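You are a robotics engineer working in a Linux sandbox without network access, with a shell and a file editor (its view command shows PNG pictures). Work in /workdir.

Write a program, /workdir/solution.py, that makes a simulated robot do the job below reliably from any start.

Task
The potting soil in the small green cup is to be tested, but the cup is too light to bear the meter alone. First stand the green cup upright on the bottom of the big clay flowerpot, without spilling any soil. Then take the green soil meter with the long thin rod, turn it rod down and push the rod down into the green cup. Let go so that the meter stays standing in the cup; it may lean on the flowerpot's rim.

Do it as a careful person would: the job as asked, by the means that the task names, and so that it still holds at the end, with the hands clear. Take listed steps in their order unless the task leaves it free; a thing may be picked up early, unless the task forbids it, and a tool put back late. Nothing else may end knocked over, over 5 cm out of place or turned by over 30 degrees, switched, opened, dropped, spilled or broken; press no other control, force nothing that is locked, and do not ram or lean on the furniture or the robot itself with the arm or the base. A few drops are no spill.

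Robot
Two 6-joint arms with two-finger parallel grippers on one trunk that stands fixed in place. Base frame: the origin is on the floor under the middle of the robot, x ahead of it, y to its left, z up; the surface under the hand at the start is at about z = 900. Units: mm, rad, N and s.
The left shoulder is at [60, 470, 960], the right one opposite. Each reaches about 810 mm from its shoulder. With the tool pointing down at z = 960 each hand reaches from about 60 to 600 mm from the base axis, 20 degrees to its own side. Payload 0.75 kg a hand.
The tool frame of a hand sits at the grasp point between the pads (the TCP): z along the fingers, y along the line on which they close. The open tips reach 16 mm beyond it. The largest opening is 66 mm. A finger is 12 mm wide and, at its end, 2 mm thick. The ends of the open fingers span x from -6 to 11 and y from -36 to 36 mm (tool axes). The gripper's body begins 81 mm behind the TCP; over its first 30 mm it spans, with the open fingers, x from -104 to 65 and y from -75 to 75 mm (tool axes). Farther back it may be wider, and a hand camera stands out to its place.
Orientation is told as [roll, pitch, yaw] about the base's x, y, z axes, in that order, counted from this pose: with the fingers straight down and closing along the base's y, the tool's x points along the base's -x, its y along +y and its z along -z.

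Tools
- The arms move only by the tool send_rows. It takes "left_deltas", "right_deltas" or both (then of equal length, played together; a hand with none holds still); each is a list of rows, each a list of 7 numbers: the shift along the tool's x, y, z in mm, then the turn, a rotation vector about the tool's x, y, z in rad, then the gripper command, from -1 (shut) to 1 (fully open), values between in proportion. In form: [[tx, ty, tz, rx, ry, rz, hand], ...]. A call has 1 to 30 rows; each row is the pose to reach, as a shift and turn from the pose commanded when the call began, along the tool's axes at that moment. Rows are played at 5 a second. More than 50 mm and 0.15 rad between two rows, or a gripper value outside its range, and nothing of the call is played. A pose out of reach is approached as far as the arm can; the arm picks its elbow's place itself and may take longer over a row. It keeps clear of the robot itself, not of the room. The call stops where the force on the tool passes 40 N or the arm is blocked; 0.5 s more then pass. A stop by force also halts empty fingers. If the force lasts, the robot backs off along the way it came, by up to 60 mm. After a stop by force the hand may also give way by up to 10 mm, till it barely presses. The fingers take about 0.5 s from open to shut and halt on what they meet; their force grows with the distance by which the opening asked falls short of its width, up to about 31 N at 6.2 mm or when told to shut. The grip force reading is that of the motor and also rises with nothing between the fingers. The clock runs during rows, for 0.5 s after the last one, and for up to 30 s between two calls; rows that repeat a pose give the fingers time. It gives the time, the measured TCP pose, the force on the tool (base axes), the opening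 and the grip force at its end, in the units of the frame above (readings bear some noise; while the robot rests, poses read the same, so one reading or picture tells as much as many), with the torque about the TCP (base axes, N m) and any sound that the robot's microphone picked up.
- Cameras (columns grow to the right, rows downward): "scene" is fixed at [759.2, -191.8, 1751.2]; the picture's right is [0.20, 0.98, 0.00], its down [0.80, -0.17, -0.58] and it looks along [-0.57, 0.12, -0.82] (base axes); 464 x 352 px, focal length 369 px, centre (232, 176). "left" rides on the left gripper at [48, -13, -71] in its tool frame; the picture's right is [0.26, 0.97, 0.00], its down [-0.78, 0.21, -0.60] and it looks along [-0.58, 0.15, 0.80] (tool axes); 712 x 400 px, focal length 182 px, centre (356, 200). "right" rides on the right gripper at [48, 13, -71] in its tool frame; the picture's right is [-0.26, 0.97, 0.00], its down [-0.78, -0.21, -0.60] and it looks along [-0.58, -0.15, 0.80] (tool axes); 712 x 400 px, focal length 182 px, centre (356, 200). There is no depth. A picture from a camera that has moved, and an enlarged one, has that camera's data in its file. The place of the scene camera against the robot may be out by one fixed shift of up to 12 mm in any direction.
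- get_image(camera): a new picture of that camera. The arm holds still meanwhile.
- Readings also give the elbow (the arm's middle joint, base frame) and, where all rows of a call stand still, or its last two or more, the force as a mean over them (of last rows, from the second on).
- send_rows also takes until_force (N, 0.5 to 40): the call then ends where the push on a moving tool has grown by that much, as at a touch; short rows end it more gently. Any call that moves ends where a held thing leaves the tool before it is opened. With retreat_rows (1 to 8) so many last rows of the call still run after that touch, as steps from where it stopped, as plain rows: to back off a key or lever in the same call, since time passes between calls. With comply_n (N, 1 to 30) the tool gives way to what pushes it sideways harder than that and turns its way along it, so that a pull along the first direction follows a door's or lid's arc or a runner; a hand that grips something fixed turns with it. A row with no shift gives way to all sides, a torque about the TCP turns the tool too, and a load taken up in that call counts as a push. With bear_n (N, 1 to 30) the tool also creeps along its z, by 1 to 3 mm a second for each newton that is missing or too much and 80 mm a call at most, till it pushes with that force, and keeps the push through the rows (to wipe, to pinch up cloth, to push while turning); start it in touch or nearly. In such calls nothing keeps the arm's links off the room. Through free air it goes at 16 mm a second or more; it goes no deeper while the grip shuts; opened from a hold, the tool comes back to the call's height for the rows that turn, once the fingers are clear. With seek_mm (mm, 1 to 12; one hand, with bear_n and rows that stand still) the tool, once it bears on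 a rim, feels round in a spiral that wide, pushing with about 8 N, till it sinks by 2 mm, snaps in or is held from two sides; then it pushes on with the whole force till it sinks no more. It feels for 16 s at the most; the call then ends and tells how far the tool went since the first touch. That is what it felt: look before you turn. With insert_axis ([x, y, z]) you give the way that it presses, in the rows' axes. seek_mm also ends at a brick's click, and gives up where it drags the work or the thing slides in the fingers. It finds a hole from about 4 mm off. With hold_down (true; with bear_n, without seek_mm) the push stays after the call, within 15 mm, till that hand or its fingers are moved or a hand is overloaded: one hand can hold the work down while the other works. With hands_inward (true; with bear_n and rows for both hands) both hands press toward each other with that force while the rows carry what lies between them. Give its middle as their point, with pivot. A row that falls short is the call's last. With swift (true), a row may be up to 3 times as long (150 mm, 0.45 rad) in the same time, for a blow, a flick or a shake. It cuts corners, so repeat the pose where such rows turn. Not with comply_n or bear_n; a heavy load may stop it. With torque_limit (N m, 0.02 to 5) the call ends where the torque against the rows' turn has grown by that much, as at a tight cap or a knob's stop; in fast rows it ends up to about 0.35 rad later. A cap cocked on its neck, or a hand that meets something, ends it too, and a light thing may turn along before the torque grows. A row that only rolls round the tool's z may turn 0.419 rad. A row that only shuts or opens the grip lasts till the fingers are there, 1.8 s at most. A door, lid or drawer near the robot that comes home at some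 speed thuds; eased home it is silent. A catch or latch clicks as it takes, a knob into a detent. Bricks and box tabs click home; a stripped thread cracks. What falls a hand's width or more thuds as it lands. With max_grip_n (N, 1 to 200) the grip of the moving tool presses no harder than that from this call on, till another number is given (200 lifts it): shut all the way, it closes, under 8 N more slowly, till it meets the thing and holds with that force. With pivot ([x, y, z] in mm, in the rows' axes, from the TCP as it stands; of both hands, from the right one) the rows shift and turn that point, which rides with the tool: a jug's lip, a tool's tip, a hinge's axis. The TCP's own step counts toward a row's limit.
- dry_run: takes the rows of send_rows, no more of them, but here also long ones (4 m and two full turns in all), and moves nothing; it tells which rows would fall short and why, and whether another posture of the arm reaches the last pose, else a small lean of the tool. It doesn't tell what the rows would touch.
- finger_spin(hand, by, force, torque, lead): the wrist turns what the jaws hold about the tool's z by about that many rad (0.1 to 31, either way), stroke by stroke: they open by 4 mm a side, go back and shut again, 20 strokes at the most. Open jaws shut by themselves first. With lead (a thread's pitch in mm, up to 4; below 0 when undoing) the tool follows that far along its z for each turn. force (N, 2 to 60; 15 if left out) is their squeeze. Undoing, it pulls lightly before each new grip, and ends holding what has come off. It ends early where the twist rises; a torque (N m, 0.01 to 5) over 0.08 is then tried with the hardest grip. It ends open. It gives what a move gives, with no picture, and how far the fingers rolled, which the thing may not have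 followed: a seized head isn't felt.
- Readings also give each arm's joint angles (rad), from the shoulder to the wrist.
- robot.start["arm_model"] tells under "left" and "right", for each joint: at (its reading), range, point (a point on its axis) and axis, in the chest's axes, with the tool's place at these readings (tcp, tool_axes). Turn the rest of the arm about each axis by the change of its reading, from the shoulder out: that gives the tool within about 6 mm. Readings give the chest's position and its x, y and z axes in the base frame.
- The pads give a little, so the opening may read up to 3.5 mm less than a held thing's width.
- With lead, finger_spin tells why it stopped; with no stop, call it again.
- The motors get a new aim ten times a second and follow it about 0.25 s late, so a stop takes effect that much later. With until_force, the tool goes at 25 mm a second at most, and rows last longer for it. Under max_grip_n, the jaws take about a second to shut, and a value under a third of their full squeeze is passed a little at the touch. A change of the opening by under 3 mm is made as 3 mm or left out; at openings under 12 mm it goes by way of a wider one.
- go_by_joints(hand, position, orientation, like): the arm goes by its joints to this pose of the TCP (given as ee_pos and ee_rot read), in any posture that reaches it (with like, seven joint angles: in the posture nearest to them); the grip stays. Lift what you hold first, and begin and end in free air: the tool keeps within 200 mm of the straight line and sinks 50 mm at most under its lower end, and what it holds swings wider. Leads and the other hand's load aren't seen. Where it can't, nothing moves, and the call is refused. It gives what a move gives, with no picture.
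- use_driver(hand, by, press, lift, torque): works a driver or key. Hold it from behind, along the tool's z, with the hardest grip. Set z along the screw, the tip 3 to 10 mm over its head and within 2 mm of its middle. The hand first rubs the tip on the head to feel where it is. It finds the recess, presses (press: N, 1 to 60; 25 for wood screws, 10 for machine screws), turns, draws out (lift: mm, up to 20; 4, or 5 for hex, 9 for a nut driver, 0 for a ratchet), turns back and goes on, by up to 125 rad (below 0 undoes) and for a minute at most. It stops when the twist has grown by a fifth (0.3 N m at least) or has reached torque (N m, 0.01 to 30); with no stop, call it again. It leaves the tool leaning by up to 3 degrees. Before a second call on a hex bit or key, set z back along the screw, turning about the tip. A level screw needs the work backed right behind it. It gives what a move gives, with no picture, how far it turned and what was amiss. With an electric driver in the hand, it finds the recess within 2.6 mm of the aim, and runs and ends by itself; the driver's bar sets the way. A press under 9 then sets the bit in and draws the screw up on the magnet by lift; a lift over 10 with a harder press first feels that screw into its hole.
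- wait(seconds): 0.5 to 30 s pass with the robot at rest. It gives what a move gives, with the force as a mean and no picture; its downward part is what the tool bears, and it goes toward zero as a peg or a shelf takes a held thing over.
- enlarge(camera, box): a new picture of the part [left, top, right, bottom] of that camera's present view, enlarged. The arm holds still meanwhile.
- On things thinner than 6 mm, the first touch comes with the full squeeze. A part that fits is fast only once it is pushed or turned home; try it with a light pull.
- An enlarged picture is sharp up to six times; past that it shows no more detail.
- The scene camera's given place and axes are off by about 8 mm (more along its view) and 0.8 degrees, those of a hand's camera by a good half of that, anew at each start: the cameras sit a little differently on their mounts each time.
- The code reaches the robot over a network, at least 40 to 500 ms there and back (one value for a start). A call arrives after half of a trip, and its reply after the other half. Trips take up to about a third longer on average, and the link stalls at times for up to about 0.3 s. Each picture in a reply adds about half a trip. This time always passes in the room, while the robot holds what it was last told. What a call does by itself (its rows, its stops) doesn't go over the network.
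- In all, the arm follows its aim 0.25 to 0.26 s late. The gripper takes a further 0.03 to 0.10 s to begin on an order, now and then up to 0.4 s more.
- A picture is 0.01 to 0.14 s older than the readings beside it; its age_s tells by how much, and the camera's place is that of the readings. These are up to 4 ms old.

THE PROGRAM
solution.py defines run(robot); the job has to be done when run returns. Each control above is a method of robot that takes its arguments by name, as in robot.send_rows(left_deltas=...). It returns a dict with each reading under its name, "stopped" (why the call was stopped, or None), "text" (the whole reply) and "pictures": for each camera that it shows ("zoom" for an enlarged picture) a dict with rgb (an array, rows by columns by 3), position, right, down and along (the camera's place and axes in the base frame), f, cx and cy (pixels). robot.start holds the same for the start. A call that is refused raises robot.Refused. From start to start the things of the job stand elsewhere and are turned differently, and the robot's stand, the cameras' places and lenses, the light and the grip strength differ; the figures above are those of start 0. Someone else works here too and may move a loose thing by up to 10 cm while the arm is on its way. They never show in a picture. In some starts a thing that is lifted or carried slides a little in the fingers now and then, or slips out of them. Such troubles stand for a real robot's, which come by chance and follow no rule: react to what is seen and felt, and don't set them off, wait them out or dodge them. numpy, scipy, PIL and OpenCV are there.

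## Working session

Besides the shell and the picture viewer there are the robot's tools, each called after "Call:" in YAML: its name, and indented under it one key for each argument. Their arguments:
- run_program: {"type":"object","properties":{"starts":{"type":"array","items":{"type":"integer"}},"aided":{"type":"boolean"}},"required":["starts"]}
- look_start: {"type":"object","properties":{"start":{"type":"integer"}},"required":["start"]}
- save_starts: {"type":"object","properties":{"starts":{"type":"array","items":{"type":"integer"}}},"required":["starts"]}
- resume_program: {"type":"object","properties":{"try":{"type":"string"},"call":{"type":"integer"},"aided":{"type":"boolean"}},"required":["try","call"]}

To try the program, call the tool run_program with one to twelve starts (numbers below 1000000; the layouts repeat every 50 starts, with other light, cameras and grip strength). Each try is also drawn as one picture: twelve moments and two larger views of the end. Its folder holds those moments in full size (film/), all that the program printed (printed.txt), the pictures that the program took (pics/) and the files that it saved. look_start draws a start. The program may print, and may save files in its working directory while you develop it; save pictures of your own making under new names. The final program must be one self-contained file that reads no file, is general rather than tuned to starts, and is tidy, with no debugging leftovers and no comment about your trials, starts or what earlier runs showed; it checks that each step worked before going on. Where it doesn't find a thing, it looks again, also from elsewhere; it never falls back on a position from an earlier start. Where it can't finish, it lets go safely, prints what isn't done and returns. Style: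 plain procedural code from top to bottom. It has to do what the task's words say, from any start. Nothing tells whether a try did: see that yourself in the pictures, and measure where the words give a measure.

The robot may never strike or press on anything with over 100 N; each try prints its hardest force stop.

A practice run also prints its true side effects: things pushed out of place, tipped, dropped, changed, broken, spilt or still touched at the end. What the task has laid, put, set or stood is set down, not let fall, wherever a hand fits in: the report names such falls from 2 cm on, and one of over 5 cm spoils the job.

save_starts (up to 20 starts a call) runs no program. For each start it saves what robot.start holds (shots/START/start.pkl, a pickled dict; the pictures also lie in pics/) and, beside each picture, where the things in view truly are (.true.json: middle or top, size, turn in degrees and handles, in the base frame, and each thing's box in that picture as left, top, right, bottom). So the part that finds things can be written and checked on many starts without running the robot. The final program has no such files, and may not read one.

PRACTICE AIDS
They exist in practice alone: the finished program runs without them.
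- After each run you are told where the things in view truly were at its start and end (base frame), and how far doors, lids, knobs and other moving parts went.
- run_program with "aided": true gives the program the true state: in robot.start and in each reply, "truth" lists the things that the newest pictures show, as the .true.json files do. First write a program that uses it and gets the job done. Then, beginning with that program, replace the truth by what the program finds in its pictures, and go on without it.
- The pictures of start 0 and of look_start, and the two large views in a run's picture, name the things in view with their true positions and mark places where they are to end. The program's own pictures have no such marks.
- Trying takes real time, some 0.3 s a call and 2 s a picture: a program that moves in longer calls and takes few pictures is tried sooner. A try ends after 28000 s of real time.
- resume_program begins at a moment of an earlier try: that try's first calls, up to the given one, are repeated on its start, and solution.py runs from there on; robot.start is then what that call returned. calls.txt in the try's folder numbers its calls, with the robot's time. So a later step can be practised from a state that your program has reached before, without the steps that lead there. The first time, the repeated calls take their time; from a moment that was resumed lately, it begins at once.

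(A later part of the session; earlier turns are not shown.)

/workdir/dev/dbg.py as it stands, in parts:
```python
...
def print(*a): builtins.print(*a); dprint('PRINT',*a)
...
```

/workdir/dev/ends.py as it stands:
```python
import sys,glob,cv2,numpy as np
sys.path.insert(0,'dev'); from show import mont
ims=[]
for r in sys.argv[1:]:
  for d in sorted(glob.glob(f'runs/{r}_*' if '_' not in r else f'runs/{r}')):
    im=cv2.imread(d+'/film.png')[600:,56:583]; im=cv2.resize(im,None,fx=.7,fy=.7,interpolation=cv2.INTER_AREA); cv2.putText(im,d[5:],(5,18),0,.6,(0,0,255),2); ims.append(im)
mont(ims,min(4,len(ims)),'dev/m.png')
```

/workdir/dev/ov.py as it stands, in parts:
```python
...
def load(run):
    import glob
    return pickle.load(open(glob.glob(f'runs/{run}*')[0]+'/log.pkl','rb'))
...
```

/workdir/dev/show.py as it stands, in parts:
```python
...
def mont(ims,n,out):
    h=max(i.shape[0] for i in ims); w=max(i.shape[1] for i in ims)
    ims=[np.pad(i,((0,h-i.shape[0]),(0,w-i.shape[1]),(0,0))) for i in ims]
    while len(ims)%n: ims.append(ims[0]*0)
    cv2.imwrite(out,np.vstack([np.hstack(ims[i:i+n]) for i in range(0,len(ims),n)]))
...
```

Call:
run_program:
  starts: [40,41,42,43,44,45,46,47,48,49]

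```text
start 40: the program ran to its end; ended at 176 s after 98 calls; force stops 0; side effects: none; picture: runs/025_start40/film.png
truly, at the start (base frame, mm): soil cup middle [439.0, 256.0, 943.0], turned -19.0 degrees; soil moisture meter middle [308.0, -12.0, 911.0], turned 175.0 degrees; clay plant pot middle [350.0, 110.0, 970.0], turned -90.0 degrees; orange half middle [570.0, 250.0, 918.0], turned -90.0 degrees; coffee mill crank middle [640.0, -468.0, 1109.0], turned to -0.0 degrees (shut 0.0, open 360.0); orange half middle [570.0, 165.0, 918.0], turned -90.0 degrees; sponge middle [500.0, -700.0, 916.0]; coffee mill drawer middle [615.0, -410.0, 931.0], slid to 0.0 (shut 0.0, open 75.0); lemon half middle [660.0, 250.0, 914.0], turned -90.0 degrees; lever citrus press middle [690.0, 430.0, 1077.0], turned -90.0 degrees; hand coffee mill middle [640.0, -410.0, 986.0], turned -90.0 degrees; washed lettuce heart middle [618.0, -589.0, 921.0], turned -90.0 degrees; vacuum jar lid middle [616.0, 691.0, 1011.0], turned to 0.0 degrees (shut 0.0, open 100.0); baking unit top drawer middle [426.0, 480.0, 708.0], slid to 0.0 (shut 0.0, open 405.0); orange half middle [570.0, 80.0, 918.0], turned -90.0 degrees; lemon half middle [660.0, 165.0, 914.0], turned -90.0 degrees
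truly, at the end (base frame, mm): soil cup middle [350.0, 102.0, 951.0], turned -72.0 degrees; clay pot top [350.0, 110.0, 908.0], turned -90.0 degrees; soil moisture meter middle [343.0, 65.0, 1016.0], turned 90.0 degrees; soil cup top [350.0, 102.0, 912.0], turned -72.0 degrees; coffee mill crank middle [640.0, -468.0, 1109.0], turned to -0.0 degrees (shut 0.0, open 360.0); sponge middle [500.0, -700.0, 916.0]; vacuum release key middle [605.0, 650.0, 1017.0], slid to -0.0 (shut 0.0, open 3.0); coffee mill drawer middle [615.0, -410.0, 931.0], slid to 0.0 (shut 0.0, open 75.0); vacuum pump knob middle [620.0, 690.0, 1077.0], slid to -0.0 (shut 0.0, open 30.0); hand coffee mill middle [640.0, -410.0, 986.0], turned -90.0 degrees; washed lettuce heart middle [618.0, -589.0, 921.0], turned -90.0 degrees; clay plant pot middle [350.0, 110.0, 970.0], turned -90.0 degrees; vacuum jar lid middle [616.0, 691.0, 1011.0], turned to 0.0 degrees (shut 0.0, open 100.0); orange half middle [570.0, 250.0, 918.0], turned -90.0 degrees; washed lettuce heart middle [615.0, -694.0, 917.0], turned -87.0 degrees; vacuum storage jar middle [626.0, 690.0, 951.0], turned -90.0 degrees
truly, parts that move: coffee mill crank turns from 0 (shut) to 360 (open) degrees: -0 at the start, -0 to -0 on the way, -0 at the end; coffee mill drawer slides from 0 (shut) to 75 (open) mm: 0 at the start, 0 to 0 on the way, 0 at the end; vacuum jar lid turns from 0 (shut) to 100 (open) degrees: 0 at the start, 0 to 0 on the way, 0 at the end; baking unit top drawer slides from 0 (shut) to 405 (open) mm: 0 at the start, 0 to 0 on the way, 0 at the end; citrus press ram slides from 0 (shut) to 90 (open) mm: 0 at the start, 0 to 0 on the way, 0 at the end; nut cracker ram slides from 0 (shut) to 47 (open) mm: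 0.1 at the start, 0.1 to 0.1 on the way, 0.1 at the end; vacuum release key slides from 0 (shut) to 3 (open) mm: -0 at the start, -0 to -0 on the way, -0 at the end; vacuum pump knob slides from 0 (shut) to 30 (open) mm: -0 at the start, -0 to -0 on the way, -0 at the end
Done: the cup stands in the flowerpot, and the meter stands in the cup

start 41: the program ran to its end; ended at 94 s after 69 calls; force stops 0; side effects: none; picture: runs/025_start41/film.png
truly, at the start (base frame, mm): soil cup middle [398.0, 226.0, 943.0], turned -50.0 degrees; soil moisture meter middle [346.0, -193.0, 911.0], turned -88.0 degrees; soil cup top [398.0, 226.0, 904.0], turned -50.0 degrees; clay plant pot middle [311.0, 77.0, 970.0], turned 93.0 degrees; orange half middle [570.0, 200.0, 918.0], turned -90.0 degrees; orange half middle [570.0, 115.0, 918.0], turned -90.0 degrees; orange half middle [570.0, 30.0, 918.0], turned -90.0 degrees; lemon half middle [660.0, 200.0, 914.0], turned -90.0 degrees; lemon half middle [660.0, 115.0, 914.0], turned -90.0 degrees; nut cracker ram middle [700.0, -180.0, 1035.0], slid to 0.1 (shut 0.0, open 47.0); lever nut cracker middle [650.0, -180.0, 985.0], turned -90.0 degrees; nut cracker lever middle [694.0, -210.0, 1152.0], turned to 0.1 degrees (shut 0.0, open 90.0); lever citrus press middle [690.0, 380.0, 1077.0], turned -90.0 degrees
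truly, at the end (base frame, mm): soil cup middle [311.0, 69.0, 951.0], turned -104.0 degrees; clay pot top [311.0, 77.0, 908.0], turned 93.0 degrees; soil moisture meter middle [319.0, 44.0, 1008.0], turned 119.0 degrees; soil cup top [311.0, 69.0, 912.0], turned -104.0 degrees; coffee mill crank middle [640.0, -518.0, 1109.0], turned to -0.0 degrees (shut 0.0, open 360.0); coffee mill drawer middle [615.0, -460.0, 931.0], slid to 0.0 (shut 0.0, open 75.0); hand coffee mill middle [640.0, -460.0, 986.0], turned -90.0 degrees; sponge middle [500.0, -750.0, 916.0]; washed lettuce heart middle [618.0, -639.0, 921.0], turned -90.0 degrees; vacuum storage jar middle [626.0, 640.0, 951.0], turned -90.0 degrees; clay plant pot middle [311.0, 77.0, 970.0], turned 93.0 degrees; orange half middle [570.0, 200.0, 918.0], turned -90.0 degrees
truly, parts that move: nut cracker ram slides from 0 (shut) to 47 (open) mm: 0.1 at the start, 0.1 to 0.1 on the way, 0.1 at the end; nut cracker lever turns from 0 (shut) to 90 (open) degrees: 0.1 at the start, 0.1 to 0.1 on the way, 0.1 at the end; coffee mill crank turns from 0 (shut) to 360 (open) degrees: -0 at the start, -0 to -0 on the way, -0 at the end; coffee mill drawer slides from 0 (shut) to 75 (open) mm: 0 at the start, 0 to 0 on the way, 0 at the end; vacuum release key slides from 0 (shut) to 3 (open) mm: -0 at the start, -0 to -0 on the way, -0 at the end; vacuum pump knob slides from 0 (shut) to 30 (open) mm: -0 at the start, -0 to -0 on the way, -0 at the end; vacuum jar lid turns from 0 (shut) to 100 (open) degrees: 0 at the start, 0 to 0 on the way, 0 at the end; citrus press ram slides from 0 (shut) to 90 (open) mm: 0 at the start, 0 to 0 on the way, 0 at the end
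Done: the cup stands in the flowerpot, and the meter stands in the cup

start 42: the program ran to its end; ended at 101 s after 71 calls; force stops 0; side effects: none; picture: runs/025_start42/film.png
truly, at the start (base frame, mm): soil cup middle [348.0, 301.0, 943.0], turned -52.0 degrees; clay pot top [319.0, 22.0, 908.0], turned 163.0 degrees; soil moisture meter middle [274.0, -227.0, 911.0], turned 101.0 degrees; soil cup top [348.0, 301.0, 904.0], turned -52.0 degrees; clay plant pot middle [319.0, 22.0, 970.0], turned 163.0 degrees; orange half middle [570.0, -20.0, 918.0], turned -90.0 degrees; orange half middle [570.0, 65.0, 918.0], turned -90.0 degrees; orange half middle [570.0, 150.0, 918.0], turned -90.0 degrees; lemon half middle [660.0, 65.0, 914.0], turned -90.0 degrees; citrus press ram middle [700.0, 330.0, 1191.0], slid to 0.0 (shut 0.0, open 90.0)
truly, at the end (base frame, mm): soil cup middle [323.0, 15.0, 951.0], turned -14.0 degrees; clay pot top [320.0, 22.0, 908.0], turned 164.0 degrees; soil moisture meter middle [334.0, -24.0, 1016.0], turned 109.0 degrees; soil cup top [323.0, 15.0, 912.0], turned -14.0 degrees; coffee mill crank middle [640.0, -568.0, 1109.0], turned to -0.0 degrees (shut 0.0, open 360.0); coffee mill drawer middle [615.0, -510.0, 931.0], slid to 0.0 (shut 0.0, open 75.0); hand coffee mill middle [640.0, -510.0, 986.0], turned -90.0 degrees; nut cracker lever middle [694.0, -260.0, 1152.0], turned to 0.1 degrees (shut 0.0, open 90.0); washed lettuce heart middle [618.0, -689.0, 921.0], turned -90.0 degrees
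truly, parts that move: citrus press ram slides from 0 (shut) to 90 (open) mm: 0 at the start, 0 to 0 on the way, 0 at the end; coffee mill drawer slides from 0 (shut) to 75 (open) mm: 0 at the start, 0 to 0 on the way, 0 at the end; nut cracker lever turns from 0 (shut) to 90 (open) degrees: 0.1 at the start, 0.1 to 0.1 on the way, 0.1 at the end; vacuum jar lid turns from 0 (shut) to 100 (open) degrees: 0 at the start, 0 to 0 on the way, 0 at the end; vacuum pump knob slides from 0 (shut) to 30 (open) mm: -0 at the start, -0 to -0 on the way, -0 at the end; vacuum release key slides from 0 (shut) to 3 (open) mm: -0 at the start, -0 to -0 on the way, -0 at the end; coffee mill crank turns from 0 (shut) to 360 (open) degrees: -0 at the start, -0 to -0 on the way, -0 at the end; nut cracker ram slides from 0 (shut) to 47 (open) mm: 0.1 at the start, 0.1 to 0.1 on the way, 0.1 at the end
Done: the cup stands in the flowerpot, and the meter stands in the cup

start 43: the program ran to its end; ended at 132 s after 71 calls; force stops 0; side effects: none; picture: runs/025_start43/film.png
truly, at the start (base frame, mm): soil cup middle [378.0, 268.0, 943.0], turned 13.0 degrees; soil moisture meter middle [300.0, -190.0, 911.0], turned 153.0 degrees; soil cup top [378.0, 268.0, 904.0], turned 13.0 degrees; clay plant pot middle [377.0, 23.0, 970.0], turned -180.0 degrees; orange half middle [570.0, -20.0, 918.0], turned -90.0 degrees; orange half middle [570.0, 150.0, 918.0], turned -90.0 degrees; orange half middle [570.0, 65.0, 918.0], turned -90.0 degrees; lemon half middle [660.0, 150.0, 914.0], turned -90.0 degrees; lemon half middle [660.0, 65.0, 914.0], turned -90.0 degrees; nut cracker ram middle [700.0, -230.0, 1035.0], slid to 0.1 (shut 0.0, open 47.0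)
truly, at the end (base frame, mm): soil cup middle [382.0, 16.0, 951.0], turned 25.0 degrees; clay pot top [377.0, 23.0, 908.0], turned -180.0 degrees; soil moisture meter middle [388.0, -21.0, 1017.0], turned 100.0 degrees; soil cup top [382.0, 16.0, 912.0], turned 25.0 degrees; coffee mill crank middle [640.0, -568.0, 1109.0], turned to -0.0 degrees (shut 0.0, open 360.0); coffee mill drawer middle [615.0, -510.0, 931.0], slid to 0.0 (shut 0.0, open 75.0); hand coffee mill middle [640.0, -510.0, 986.0], turned -90.0 degrees; vacuum storage jar middle [626.0, 590.0, 951.0], turned -90.0 degrees; washed lettuce heart middle [618.0, -689.0, 921.0], turned -90.0 degrees
truly, parts that move: nut cracker ram slides from 0 (shut) to 47 (open) mm: 0.1 at the start, 0.1 to 0.1 on the way, 0.1 at the end; coffee mill drawer slides from 0 (shut) to 75 (open) mm: 0 at the start, 0 to 0 on the way, 0 at the end; nut cracker lever turns from 0 (shut) to 90 (open) degrees: 0.1 at the start, 0.1 to 0.1 on the way, 0.1 at the end; vacuum pump knob slides from 0 (shut) to 30 (open) mm: -0 at the start, -0 to -0 on the way, -0 at the end; vacuum jar lid turns from 0 (shut) to 100 (open) degrees: 0 at the start, 0 to 0 on the way, 0 at the end; citrus press ram slides from 0 (shut) to 90 (open) mm: 0 at the start, 0 to 0 on the way, 0 at the end; vacuum release key slides from 0 (shut) to 3 (open) mm: -0 at the start, -0 to -0 on the way, -0 at the end; coffee mill crank turns from 0 (shut) to 360 (open) degrees: -0 at the start, -0 to -0 on the way, -0 at the end
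Done: the cup stands in the flowerpot, and the meter stands in the cup

start 44: the program ran to its end; ended at 128 s after 71 calls; force stops 0; side effects: none; picture: runs/025_start44/film.png
truly, at the start (base frame, mm): soil cup middle [456.0, 239.0, 943.0], turned -165.0 degrees; soil moisture meter middle [298.0, -195.0, 911.0], turned 82.0 degrees; clay plant pot middle [370.0, 26.0, 970.0], turned 78.0 degrees; orange half middle [570.0, 200.0, 918.0], turned -90.0 degrees; orange half middle [570.0, 115.0, 918.0], turned -90.0 degrees; orange half middle [570.0, 30.0, 918.0], turned -90.0 degrees; lemon half middle [660.0, 200.0, 914.0], turned -90.0 degrees; lemon half middle [660.0, 115.0, 914.0], turned -90.0 degrees; lever citrus press middle [690.0, 380.0, 1077.0], turned -90.0 degrees; nut cracker ram middle [700.0, -180.0, 1035.0], slid to 0.1 (shut 0.0, open 47.0); lever nut cracker middle [650.0, -180.0, 985.0], turned -90.0 degrees; nut cracker lever middle [694.0, -210.0, 1152.0], turned to 0.1 degrees (shut 0.0, open 90.0)
truly, at the end (base frame, mm): soil cup middle [374.0, 19.0, 951.0], turned 158.0 degrees; clay pot top [370.0, 26.0, 908.0], turned 78.0 degrees; soil moisture meter middle [382.0, -22.0, 1017.0], turned 101.0 degrees; soil cup top [374.0, 19.0, 912.0], turned 158.0 degrees; coffee mill crank middle [640.0, -518.0, 1109.0], turned to -0.0 degrees (shut 0.0, open 360.0); coffee mill drawer middle [615.0, -460.0, 931.0], slid to 0.0 (shut 0.0, open 75.0); hand coffee mill middle [640.0, -460.0, 986.0], turned -90.0 degrees; sponge middle [500.0, -750.0, 916.0]; vacuum storage jar middle [626.0, 640.0, 951.0], turned -90.0 degrees; washed lettuce heart middle [618.0, -639.0, 921.0], turned -90.0 degrees
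truly, parts that move: nut cracker ram slides from 0 (shut) to 47 (open) mm: 0.1 at the start, 0.1 to 0.1 on the way, 0.1 at the end; nut cracker lever turns from 0 (shut) to 90 (open) degrees: 0.1 at the start, 0.1 to 0.1 on the way, 0.1 at the end; coffee mill drawer slides from 0 (shut) to 75 (open) mm: 0 at the start, 0 to 0 on the way, 0 at the end; vacuum release key slides from 0 (shut) to 3 (open) mm: -0 at the start, -0 to -0 on the way, -0 at the end; vacuum pump knob slides from 0 (shut) to 30 (open) mm: -0 at the start, -0 to -0 on the way, -0 at the end; citrus press ram slides from 0 (shut) to 90 (open) mm: 0 at the start, 0 to 0 on the way, 0 at the end; citrus press lever turns from 0 (shut) to 95 (open) degrees: 0 at the start, 0 to 0 on the way, 0 at the end; vacuum jar lid turns from 0 (shut) to 100 (open) degrees: 0 at the start, 0 to 0 on the way, 0 at the end
Done: the cup stands in the flowerpot, and the meter stands in the cup

start 45: the program ran to its end; ended at 95 s after 74 calls; force stops 0; side effects: none; picture: runs/025_start45/film.png
truly, at the start (base frame, mm): soil cup middle [413.0, 297.0, 943.0], turned 155.0 degrees; clay pot top [422.0, 51.0, 908.0], turned 105.0 degrees; soil moisture meter middle [386.0, -181.0, 911.0], turned -25.0 degrees; clay plant pot middle [422.0, 51.0, 970.0], turned 105.0 degrees; coffee mill crank middle [640.0, -468.0, 1109.0], turned to -0.0 degrees (shut 0.0, open 360.0); orange half middle [570.0, 250.0, 918.0], turned -90.0 degrees; orange half middle [570.0, 165.0, 918.0], turned -90.0 degrees; sponge middle [500.0, -700.0, 916.0]; coffee mill drawer middle [615.0, -410.0, 931.0], slid to 0.0 (shut 0.0, open 75.0); orange half middle [570.0, 80.0, 918.0], turned -90.0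 degrees; hand coffee mill middle [640.0, -410.0, 986.0], turned -90.0 degrees; washed lettuce heart middle [618.0, -589.0, 921.0], turned -90.0 degrees; citrus press ram middle [700.0, 430.0, 1191.0], slid to 0.0 (shut 0.0, open 90.0); lemon half middle [660.0, 250.0, 914.0], turned -90.0 degrees; lemon half middle [660.0, 165.0, 914.0], turned -90.0 degrees
truly, at the end (base frame, mm): soil cup middle [427.0, 44.0, 951.0], turned 136.0 degrees; clay pot top [422.0, 51.0, 908.0], turned 105.0 degrees; soil moisture meter middle [432.0, 17.0, 1008.0], turned 97.0 degrees; soil cup top [427.0, 44.0, 912.0], turned 136.0 degrees; coffee mill crank middle [640.0, -468.0, 1109.0], turned to -0.0 degrees (shut 0.0, open 360.0); sponge middle [500.0, -700.0, 916.0]; coffee mill drawer middle [615.0, -410.0, 931.0], slid to 0.0 (shut 0.0, open 75.0); hand coffee mill middle [640.0, -410.0, 986.0], turned -90.0 degrees; washed lettuce heart middle [618.0, -589.0, 921.0], turned -90.0 degrees; orange half middle [570.0, 250.0, 918.0], turned -90.0 degrees; vacuum storage jar middle [626.0, 690.0, 951.0], turned -90.0 degrees
truly, parts that move: coffee mill crank turns from 0 (shut) to 360 (open) degrees: -0 at the start, -0 to -0 on the way, -0 at the end; coffee mill drawer slides from 0 (shut) to 75 (open) mm: 0 at the start, 0 to 0 on the way, 0 at the end; citrus press ram slides from 0 (shut) to 90 (open) mm: 0 at the start, 0 to 0 on the way, 0 at the end; vacuum release key slides from 0 (shut) to 3 (open) mm: -0 at the start, -0 to -0 on the way, -0 at the end; citrus press lever turns from 0 (shut) to 95 (open) degrees: 0 at the start, 0 to 0 on the way, 0 at the end; nut cracker lever turns from 0 (shut) to 90 (open) degrees: 0.1 at the start, 0.1 to 0.1 on the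 way, 0.1 at the end; nut cracker ram slides from 0 (shut) to 47 (open) mm: 0.1 at the start, 0.1 to 0.1 on the way, 0.1 at the end; vacuum pump knob slides from 0 (shut) to 30 (open) mm: -0 at the start, -0 to -0 on the way, -0 at the end
Done: the cup stands in the flowerpot, and the meter stands in the cup

start 46: the program ran to its end; ended at 109 s after 75 calls; force stops 0; side effects: none; picture: runs/025_start46/film.png
truly, at the start (base frame, mm): soil cup middle [356.0, 162.0, 943.0], turned 65.0 degrees; soil moisture meter middle [286.0, -249.0, 911.0], turned -117.0 degrees; soil cup top [356.0, 162.0, 904.0], turned 65.0 degrees; clay plant pot middle [410.0, 7.0, 970.0], turned -172.0 degrees; orange half middle [570.0, -70.0, 918.0], turned -90.0 degrees; orange half middle [570.0, 100.0, 918.0], turned -90.0 degrees; lemon half middle [660.0, 100.0, 914.0], turned -90.0 degrees; lemon half middle [660.0, 15.0, 914.0], turned -90.0 degrees
truly, at the end (base frame, mm): soil cup middle [417.0, 3.0, 951.0], turned 67.0 degrees; clay pot top [410.0, 7.0, 908.0], turned -172.0 degrees; soil moisture meter middle [412.0, -26.0, 1007.0], turned 85.0 degrees; soil cup top [417.0, 3.0, 912.0], turned 67.0 degrees; vacuum jar lid middle [616.0, 541.0, 1011.0], turned to 0.0 degrees (shut 0.0, open 100.0); coffee mill crank middle [640.0, -618.0, 1109.0], turned to -0.0 degrees (shut 0.0, open 360.0); coffee mill drawer middle [615.0, -560.0, 931.0], slid to 0.0 (shut 0.0, open 75.0); vacuum storage jar middle [626.0, 540.0, 951.0], turned -90.0 degrees; hand coffee mill middle [640.0, -560.0, 986.0], turned -90.0 degrees; nut cracker lever middle [694.0, -310.0, 1152.0], turned to 0.1 degrees (shut 0.0, open 90.0)
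truly, parts that move: coffee mill drawer slides from 0 (shut) to 75 (open) mm: 0 at the start, 0 to 0 on the way, 0 at the end; nut cracker lever turns from 0 (shut) to 90 (open) degrees: 0.1 at the start, 0.1 to 0.1 on the way, 0.1 at the end; vacuum release key slides from 0 (shut) to 3 (open) mm: -0 at the start, -0 to -0 on the way, -0 at the end; citrus press ram slides from 0 (shut) to 90 (open) mm: 0 at the start, 0 to 0 on the way, 0 at the end; nut cracker ram slides from 0 (shut) to 47 (open) mm: 0.1 at the start, 0.1 to 0.1 on the way, 0.1 at the end; vacuum jar lid turns from 0 (shut) to 100 (open) degrees: 0 at the start, 0 to 0 on the way, 0 at the end; vacuum pump knob slides from 0 (shut) to 30 (open) mm: -0 at the start, -0 to -0 on the way, -0 at the end; citrus press lever turns from 0 (shut) to 95 (open) degrees: 0 at the start, 0 to 0 on the way, 0 at the end
Done: the cup stands in the flowerpot, and the meter stands in the cup

start 47: the program ran to its end; ended at 122 s after 75 calls; force stops 0; side effects: none; picture: runs/025_start47/film.png
truly, at the start (base frame, mm): soil cup middle [358.0, 299.0, 943.0], turned -68.0 degrees; clay pot top [400.0, 10.0, 908.0], turned -90.0 degrees; soil moisture meter middle [385.0, -224.0, 911.0], turned 82.0 degrees; soil cup top [358.0, 299.0, 904.0], turned -68.0 degrees; clay plant pot middle [400.0, 10.0, 970.0], turned -90.0 degrees; orange half middle [620.0, 150.0, 918.0], turned -90.0 degrees; orange half middle [620.0, -20.0, 918.0], turned -90.0 degrees; orange half middle [620.0, 65.0, 918.0], turned -90.0 degrees; lemon half middle [710.0, 150.0, 914.0], turned -90.0 degrees
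truly, at the end (base frame, mm): soil cup middle [406.0, 4.0, 951.0], turned -23.0 degrees; clay pot top [400.0, 10.0, 908.0], turned -90.0 degrees; soil moisture meter middle [413.0, -36.0, 1017.0], turned 101.0 degrees; soil cup top [406.0, 4.0, 912.0], turned -23.0 degrees; coffee mill crank middle [690.0, -568.0, 1109.0], turned to -0.0 degrees (shut 0.0, open 360.0); vacuum jar lid middle [666.0, 591.0, 1011.0], turned to 0.0 degrees (shut 0.0, open 100.0); coffee mill drawer middle [665.0, -510.0, 931.0], slid to 0.0 (shut 0.0, open 75.0); hand coffee mill middle [690.0, -510.0, 986.0], turned -90.0 degrees
truly, parts that move: coffee mill drawer slides from 0 (shut) to 75 (open) mm: 0 at the start, 0 to 0 on the way, 0 at the end; baking unit top drawer slides from 0 (shut) to 405 (open) mm: 0 at the start, 0 to 0 on the way, 0 at the end; vacuum jar lid turns from 0 (shut) to 100 (open) degrees: 0 at the start, 0 to 0 on the way, 0 at the end; citrus press ram slides from 0 (shut) to 90 (open) mm: 0 at the start, 0 to 0 on the way, 0 at the end; nut cracker ram slides from 0 (shut) to 47 (open) mm: 0.1 at the start, 0.1 to 0.1 on the way, 0.1 at the end; nut cracker lever turns from 0 (shut) to 90 (open) degrees: 0.1 at the start, 0.1 to 0.1 on the way, 0.1 at the end; vacuum pump knob slides from 0 (shut) to 30 (open) mm: -0 at the start, -0 to -0 on the way, -0 at the end; vacuum release key slides from 0 (shut) to 3 (open) mm: -0 at the start, -0 to -0 on the way, -0 at the end
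Done: the cup stands in the flowerpot, and the meter stands in the cup

start 48: the program ran to its end; ended at 153 s after 119 calls; force stops 0; side effects: none; picture: runs/025_start48/film.png
truly, at the start (base frame, mm): soil cup middle [303.0, 281.0, 943.0], turned 31.0 degrees; soil moisture meter middle [364.0, -146.0, 911.0], turned -35.0 degrees; soil cup top [303.0, 281.0, 904.0], turned 31.0 degrees; clay plant pot middle [350.0, 110.0, 970.0], turned -90.0 degrees; coffee mill crank middle [640.0, -468.0, 1109.0], turned to -0.0 degrees (shut 0.0, open 360.0); orange half middle [570.0, 250.0, 918.0], turned -90.0 degrees; sponge middle [500.0, -700.0, 916.0]; coffee mill drawer middle [615.0, -410.0, 931.0], slid to 0.0 (shut 0.0, open 75.0); citrus press ram middle [700.0, 430.0, 1191.0], slid to 0.0 (shut 0.0, open 90.0); hand coffee mill middle [640.0, -410.0, 986.0], turned -90.0 degrees; orange half middle [570.0, 165.0, 918.0], turned -90.0 degrees; washed lettuce heart middle [618.0, -589.0, 921.0], turned -90.0 degrees; lemon half middle [660.0, 250.0, 914.0], turned -90.0 degrees
truly, at the end (base frame, mm): soil cup middle [349.0, 104.0, 951.0], turned 47.0 degrees; clay pot top [350.0, 110.0, 908.0], turned -90.0 degrees; soil moisture meter middle [356.0, 71.0, 1012.0], turned 98.0 degrees; soil cup top [349.0, 104.0, 912.0], turned 47.0 degrees; coffee mill crank middle [640.0, -468.0, 1109.0], turned to -0.0 degrees (shut 0.0, open 360.0); vacuum release key middle [605.0, 650.0, 1017.0], slid to -0.0 (shut 0.0, open 3.0); vacuum pump knob middle [620.0, 690.0, 1077.0], slid to -0.0 (shut 0.0, open 30.0); coffee mill drawer middle [615.0, -410.0, 931.0], slid to 0.0 (shut 0.0, open 75.0); clay plant pot middle [350.0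, 110.0, 970.0], turned -90.0 degrees; hand coffee mill middle [640.0, -410.0, 986.0], turned -90.0 degrees; vacuum jar lid middle [616.0, 691.0, 1011.0], turned to 0.0 degrees (shut 0.0, open 100.0); washed lettuce heart middle [618.0, -589.0, 921.0], turned -90.0 degrees; orange half middle [570.0, 250.0, 918.0], turned -90.0 degrees; vacuum storage jar middle [626.0, 690.0, 951.0], turned -90.0 degrees
truly, parts that move: coffee mill crank turns from 0 (shut) to 360 (open) degrees: -0 at the start, -0 to -0 on the way, -0 at the end; coffee mill drawer slides from 0 (shut) to 75 (open) mm: 0 at the start, 0 to 0 on the way, 0 at the end; citrus press ram slides from 0 (shut) to 90 (open) mm: 0 at the start, 0 to 0 on the way, 0 at the end; vacuum release key slides from 0 (shut) to 3 (open) mm: -0 at the start, -0 to -0 on the way, -0 at the end; vacuum jar lid turns from 0 (shut) to 100 (open) degrees: 0 at the start, 0 to 0 on the way, 0 at the end; vacuum pump knob slides from 0 (shut) to 30 (open) mm: -0 at the start, -0 to -0 on the way, -0 at the end; nut cracker lever turns from 0 (shut) to 90 (open) degrees: 0.1 at the start, 0.1 to 0.1 on the way, 0.1 at the end
Done: the cup stands in the flowerpot, and the meter stands in the cup

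start 49: the program ran to its end; ended at 113 s after 91 calls; force stops 0; side effects: none; picture: runs/025_start49/film.png
truly, at the start (base frame, mm): soil cup middle [465.0, 103.0, 943.0], turned -94.0 degrees; clay pot top [350.0, -40.0, 908.0], turned -90.0 degrees; soil moisture meter middle [377.0, -292.0, 911.0], turned -92.0 degrees; clay plant pot middle [350.0, -40.0, 970.0], turned -90.0 degrees; orange half middle [570.0, -70.0, 918.0], turned -90.0 degrees; vacuum pump knob middle [620.0, 540.0, 1077.0], slid to -0.0 (shut 0.0, open 30.0); vacuum jar lid middle [616.0, 541.0, 1011.0], turned to 0.0 degrees (shut 0.0, open 100.0); vacuum release key middle [605.0, 500.0, 1017.0], slid to -0.0 (shut 0.0, open 3.0); orange half middle [570.0, 15.0, 918.0], turned -90.0 degrees; vacuum storage jar middle [626.0, 540.0, 951.0], turned -90.0 degrees; orange half middle [570.0, 100.0, 918.0], turned -90.0 degrees; nut cracker ram middle [700.0, -280.0, 1035.0], slid to 0.1 (shut 0.0, open 47.0); lever nut cracker middle [650.0, -280.0, 985.0], turned -90.0 degrees; nut cracker lever middle [694.0, -310.0, 1152.0], turned to 0.1 degrees (shut 0.0, open 90.0); lemon half middle [660.0, 15.0, 914.0], turned -90.0 degrees
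truly, at the end (base frame, mm): soil cup middle [354.0, -47.0, 951.0], turned -101.0 degrees; clay pot top [350.0, -40.0, 908.0], turned -90.0 degrees; soil moisture meter middle [359.0, -84.0, 1016.0], turned 102.0 degrees; soil cup top [354.0, -47.0, 912.0], turned -101.0 degrees; vacuum pump knob middle [620.0, 540.0, 1077.0], slid to -0.0 (shut 0.0, open 30.0); vacuum jar lid middle [616.0, 541.0, 1011.0], turned to 0.0 degrees (shut 0.0, open 100.0); coffee mill crank middle [640.0, -618.0, 1109.0], turned to -0.0 degrees (shut 0.0, open 360.0); coffee mill drawer middle [615.0, -560.0, 931.0], slid to 0.0 (shut 0.0, open 75.0); vacuum storage jar middle [626.0, 540.0, 951.0], turned -90.0 degrees; hand coffee mill middle [640.0, -560.0, 986.0], turned -90.0 degrees; nut cracker lever middle [694.0, -310.0, 1152.0], turned to 0.1 degrees (shut 0.0, open 90.0)
truly, parts that move: vacuum pump knob slides from 0 (shut) to 30 (open) mm: -0 at the start, -0 to -0 on the way, -0 at the end; vacuum jar lid turns from 0 (shut) to 100 (open) degrees: 0 at the start, 0 to 0 on the way, 0 at the end; vacuum release key slides from 0 (shut) to 3 (open) mm: -0 at the start, -0 to -0 on the way, -0 at the end; nut cracker ram slides from 0 (shut) to 47 (open) mm: 0.1 at the start, 0.1 to 0.1 on the way, 0.1 at the end; nut cracker lever turns from 0 (shut) to 90 (open) degrees: 0.1 at the start, 0.1 to 0.1 on the way, 0.1 at the end; citrus press ram slides from 0 (shut) to 90 (open) mm: 0 at the start, 0 to 0 on the way, 0 at the end; citrus press lever turns from 0 (shut) to 95 (open) degrees: 0 at the start, 0 to 0 on the way, 0 at the end; coffee mill crank turns from 0 (shut) to 360 (open) degrees: -0 at the start, -0 to -0 on the way, -0 at the end
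Done: the cup stands in the flowerpot, and the meter stands in the cup
```

```bash
cd /workdir && python3 dev/ends.py 025; for d in runs/024_* runs/025_*; do echo -n "$d: "; cat $d/printed.txt | tr '\n' ' ' | cut -c1-40; echo; done | grep -v '^$' | head -50; head -5 runs/025_start40/calls.txt
```

```text
runs/024_start2015: Done: the cup stands in the flowerpot, a
runs/024_start2019: Done: the cup stands in the flowerpot, a
runs/024_start2023: Done: the cup stands in the flowerpot, a
runs/024_start3007: Done: the cup stands in the flowerpot, a
runs/024_start3020: Done: the cup stands in the flowerpot, a
runs/024_start3021: Done: the cup stands in the flowerpot, a
runs/024_start3023: Done: the cup stands in the flowerpot, a
runs/024_start3026: Done: the cup stands in the flowerpot, a
runs/024_start4006: Done: the cup stands in the flowerpot, a
runs/024_start4017: Done: the cup stands in the flowerpot, a
runs/024_start4019: Done: the cup stands in the flowerpot, a
runs/024_start4023: Done: the cup stands in the flowerpot, a
runs/025_start40: Done: the cup stands in the flowerpot, a
runs/025_start41: Done: the cup stands in the flowerpot, a
runs/025_start42: Done: the cup stands in the flowerpot, a
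runs/025_start43: Done: the cup stands in the flowerpot, a
runs/025_start44: Done: the cup stands in the flowerpot, a
runs/025_start45: Done: the cup stands in the flowerpot, a
runs/025_start46: Done: the cup stands in the flowerpot, a
runs/025_start47: Done: the cup stands in the flowerpot, a
runs/025_start48: Done: the cup stands in the flowerpot, a
runs/025_start49: Done: the cup stands in the flowerpot, a
1 0.9 s enlarge
2 1.8 s enlarge
3 2.6 s enlarge
4 3.3 s enlarge
5 7.2 s send_rows
```

View /workdir/dev/m.png

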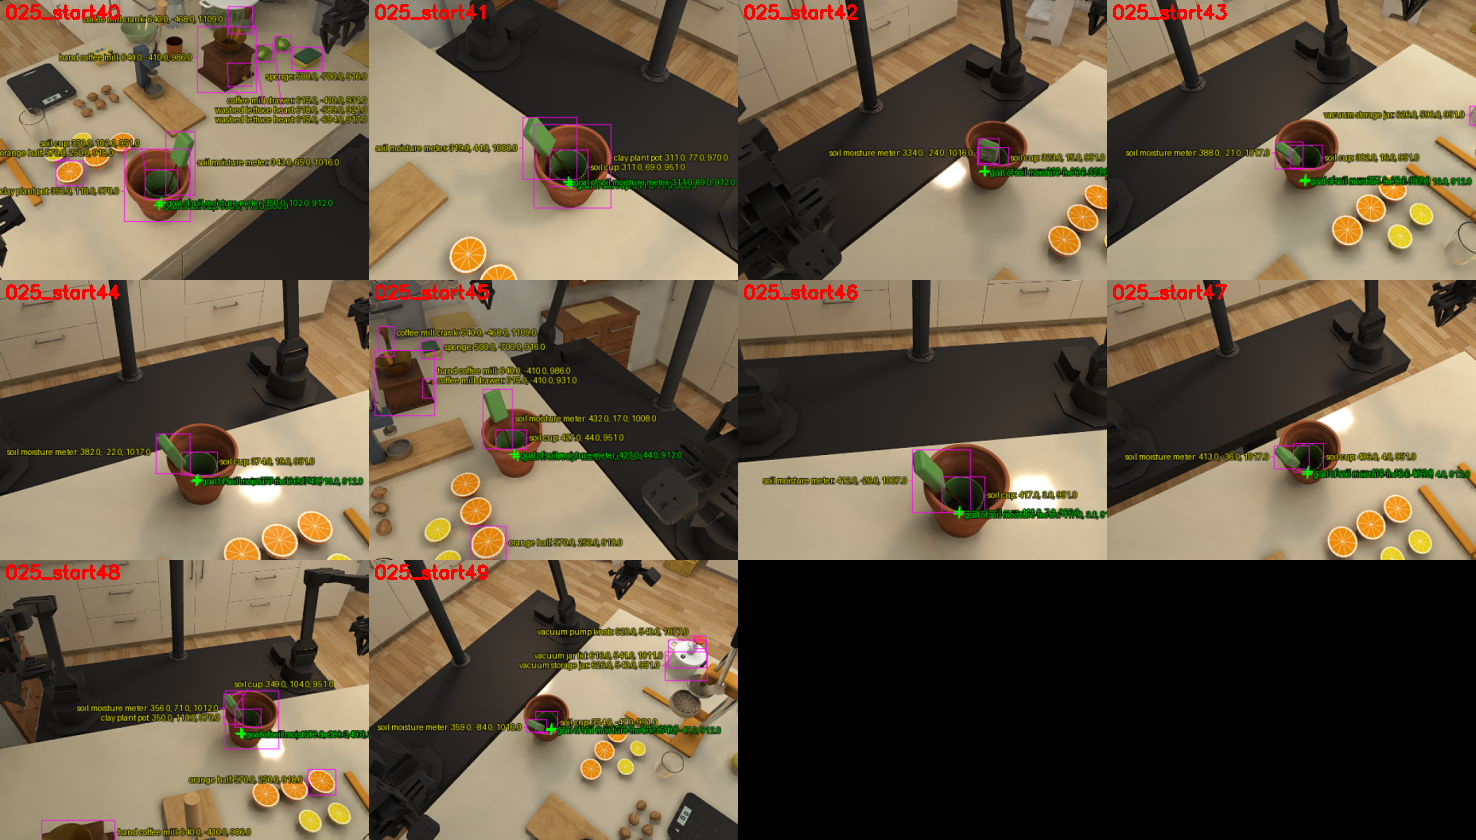

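```bash
cd /workdir && cat > dev/seq.py <<'E'
import sys,glob,cv2,json,numpy as np
sys.path.insert(0,'dev'); from show import mont
r=sys.argv[1]; ims=[]
for f in sorted(glob.glob(f'runs/{r}/pics/*.png')):
    if 'left' in f or 'right' in f:
        j=json.load(open(f[:-4]+'.json'))
        im=cv2.imread(f)[:,110:600]; im=cv2.resize(im,(186,152),interpolation=cv2.INTER_AREA)
        p=j.get('position')
        cv2.putText(im,f.split('/')[-1][:5]+(' z%d'%p[2] if p else ''),(3,12),0,.42,(0,0,255),1); ims.append(im)
mont(ims,8,sys.argv[2]); print(len(ims))
E
python3 dev/seq.py 025_start40 dev/m40.png; python3 dev/seq.py 025_start48 dev/m48.png; python3 dev/seq.py 025_start49 dev/m49.png
```

```text
31
40
25
```

View /workdir/dev/m40.png

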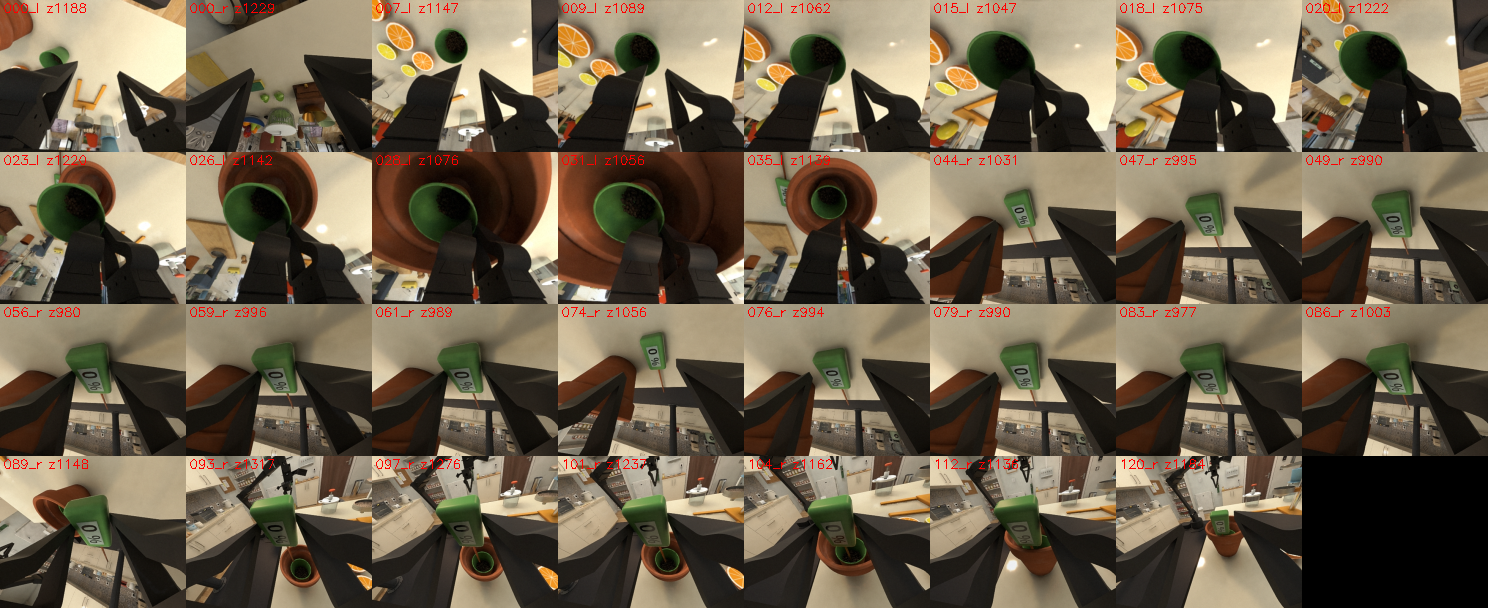

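View /workdir/dev/m48.png

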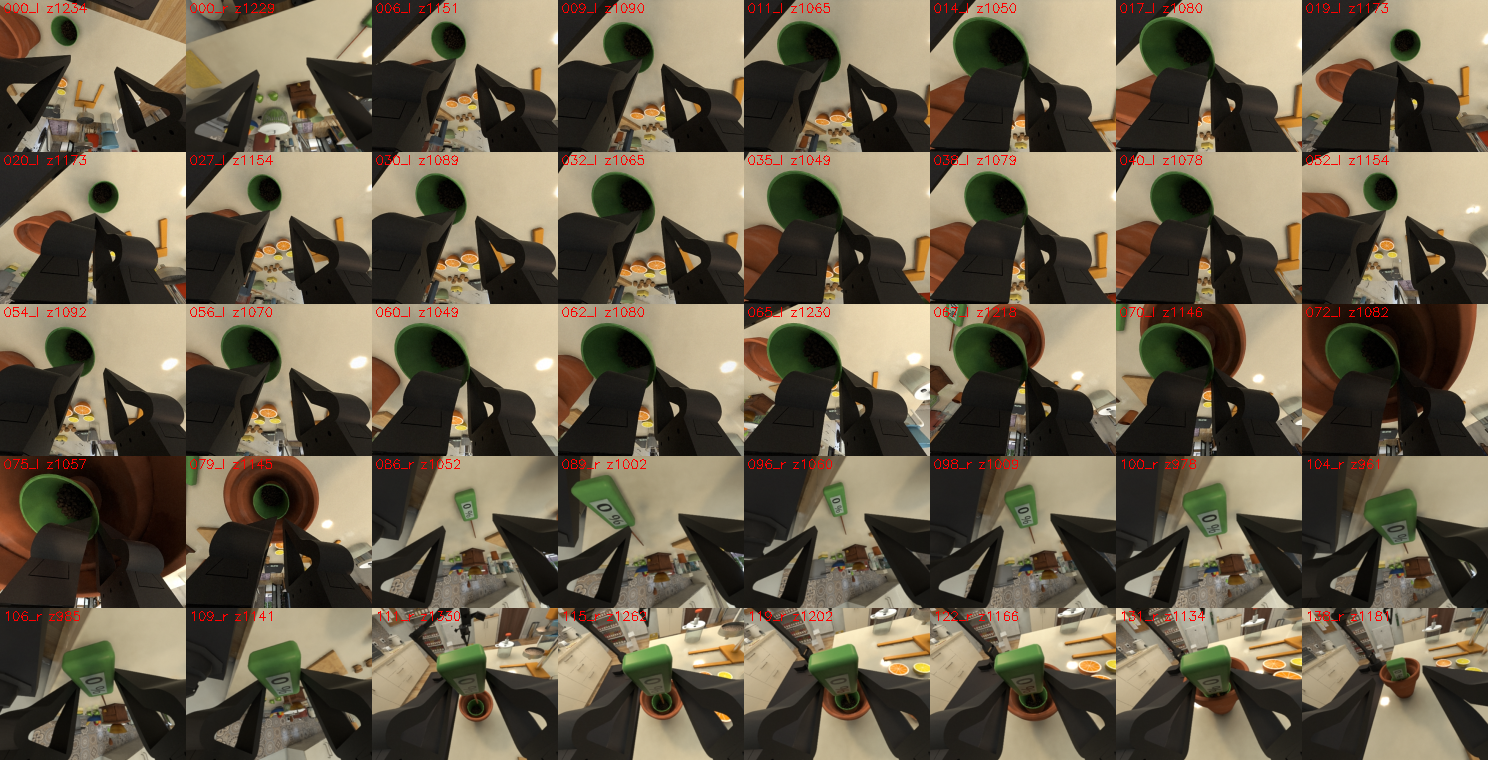

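View /workdir/dev/m49.png

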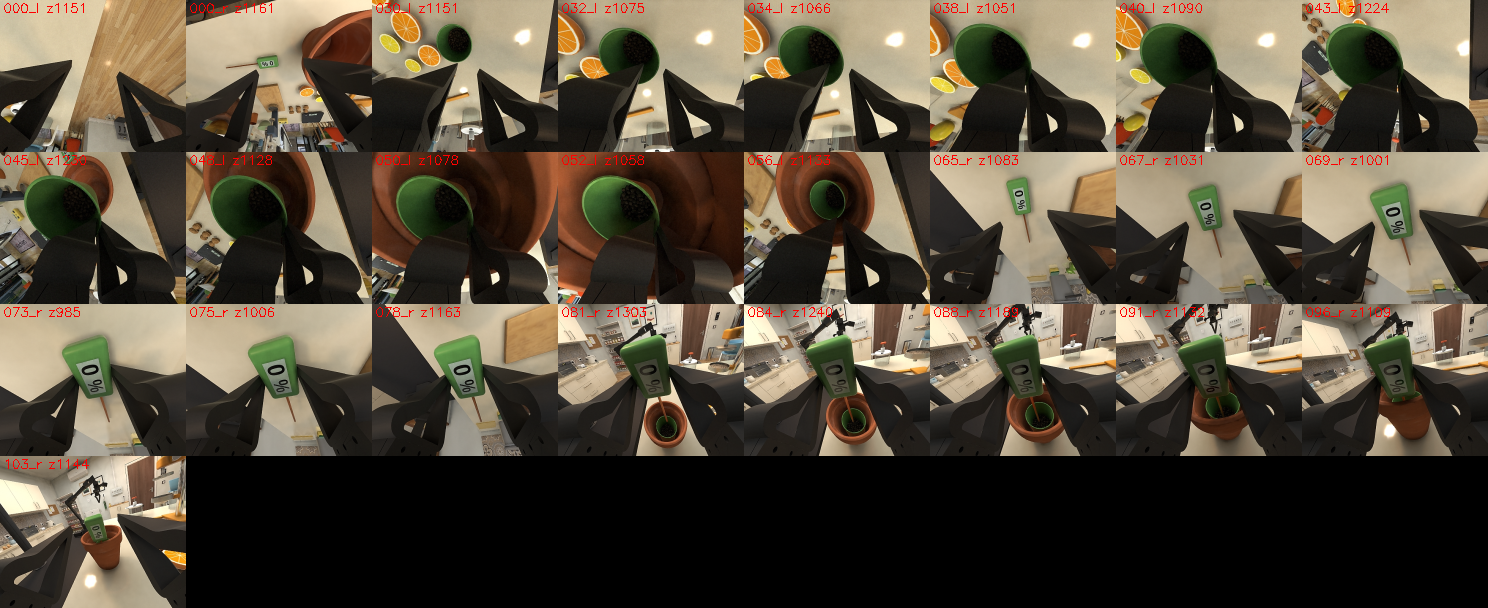

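```bash
cd /workdir && head -32 runs/025_start49/calls.txt | tr '\n' ';'; ls runs/025_start49/pics/*.png | head -32 | xargs -n1 basename | tr '\n' ' '; python3 - <<'E'
import sys,glob,cv2
sys.path.insert(0,'dev'); from show import mont
fs=sorted(glob.glob('runs/025_start49/pics/*.png'))
fs=[f for f in fs if ('zoom' in f or 'scene' in f) and int(f.split('/')[-1][:3])<30]
ims=[]
for f in fs[:9]+fs[-3:]:
    im=cv2.resize(cv2.imread(f),(370,281)); cv2.putText(im,f.split('/')[-1],(5,18),0,.5,(0,0,255),2); ims.append(im)
mont(ims,4,'dev/m.png')
E
```

```text
1 0.6 s enlarge;2 0.9 s enlarge;3 1.0 s enlarge;4 1.1 s enlarge;5 4.5 s send_rows;6 7.8 s send_rows;7 7.8 s get_image;8 10.1 s enlarge;9 10.2 s enlarge;10 10.3 s enlarge;11 10.9 s get_image;12 13.1 s enlarge;13 13.2 s enlarge;14 13.3 s enlarge;15 13.9 s get_image;16 16.3 s enlarge;17 16.5 s enlarge;18 16.6 s enlarge;19 17.2 s get_image;20 19.3 s enlarge;21 19.5 s enlarge;22 19.6 s enlarge;23 20.2 s get_image;24 22.5 s enlarge;25 22.7 s enlarge;26 22.8 s enlarge;27 27.1 s send_rows;28 27.1 s get_image;29 29.6 s send_rows;30 29.6 s get_image;31 30.7 s send_rows;32 30.8 s get_image;000_left.png 000_right.png 000_scene.png 001_zoom.png 002_zoom.png 003_zoom.png 004_zoom.png 008_scene.png 009_zoom.png 010_zoom.png 011_zoom.png 012_scene.png 013_zoom.png 014_zoom.png 015_zoom.png 016_scene.png 017_zoom.png 018_zoom.png 019_zoom.png 020_scene.png 021_zoom.png 022_zoom.png 023_zoom.png 024_scene.png 025_zoom.png 026_zoom.png 027_zoom.png 030_left.png 032_left.png 034_left.png 038_left.png 040_left.png 
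```

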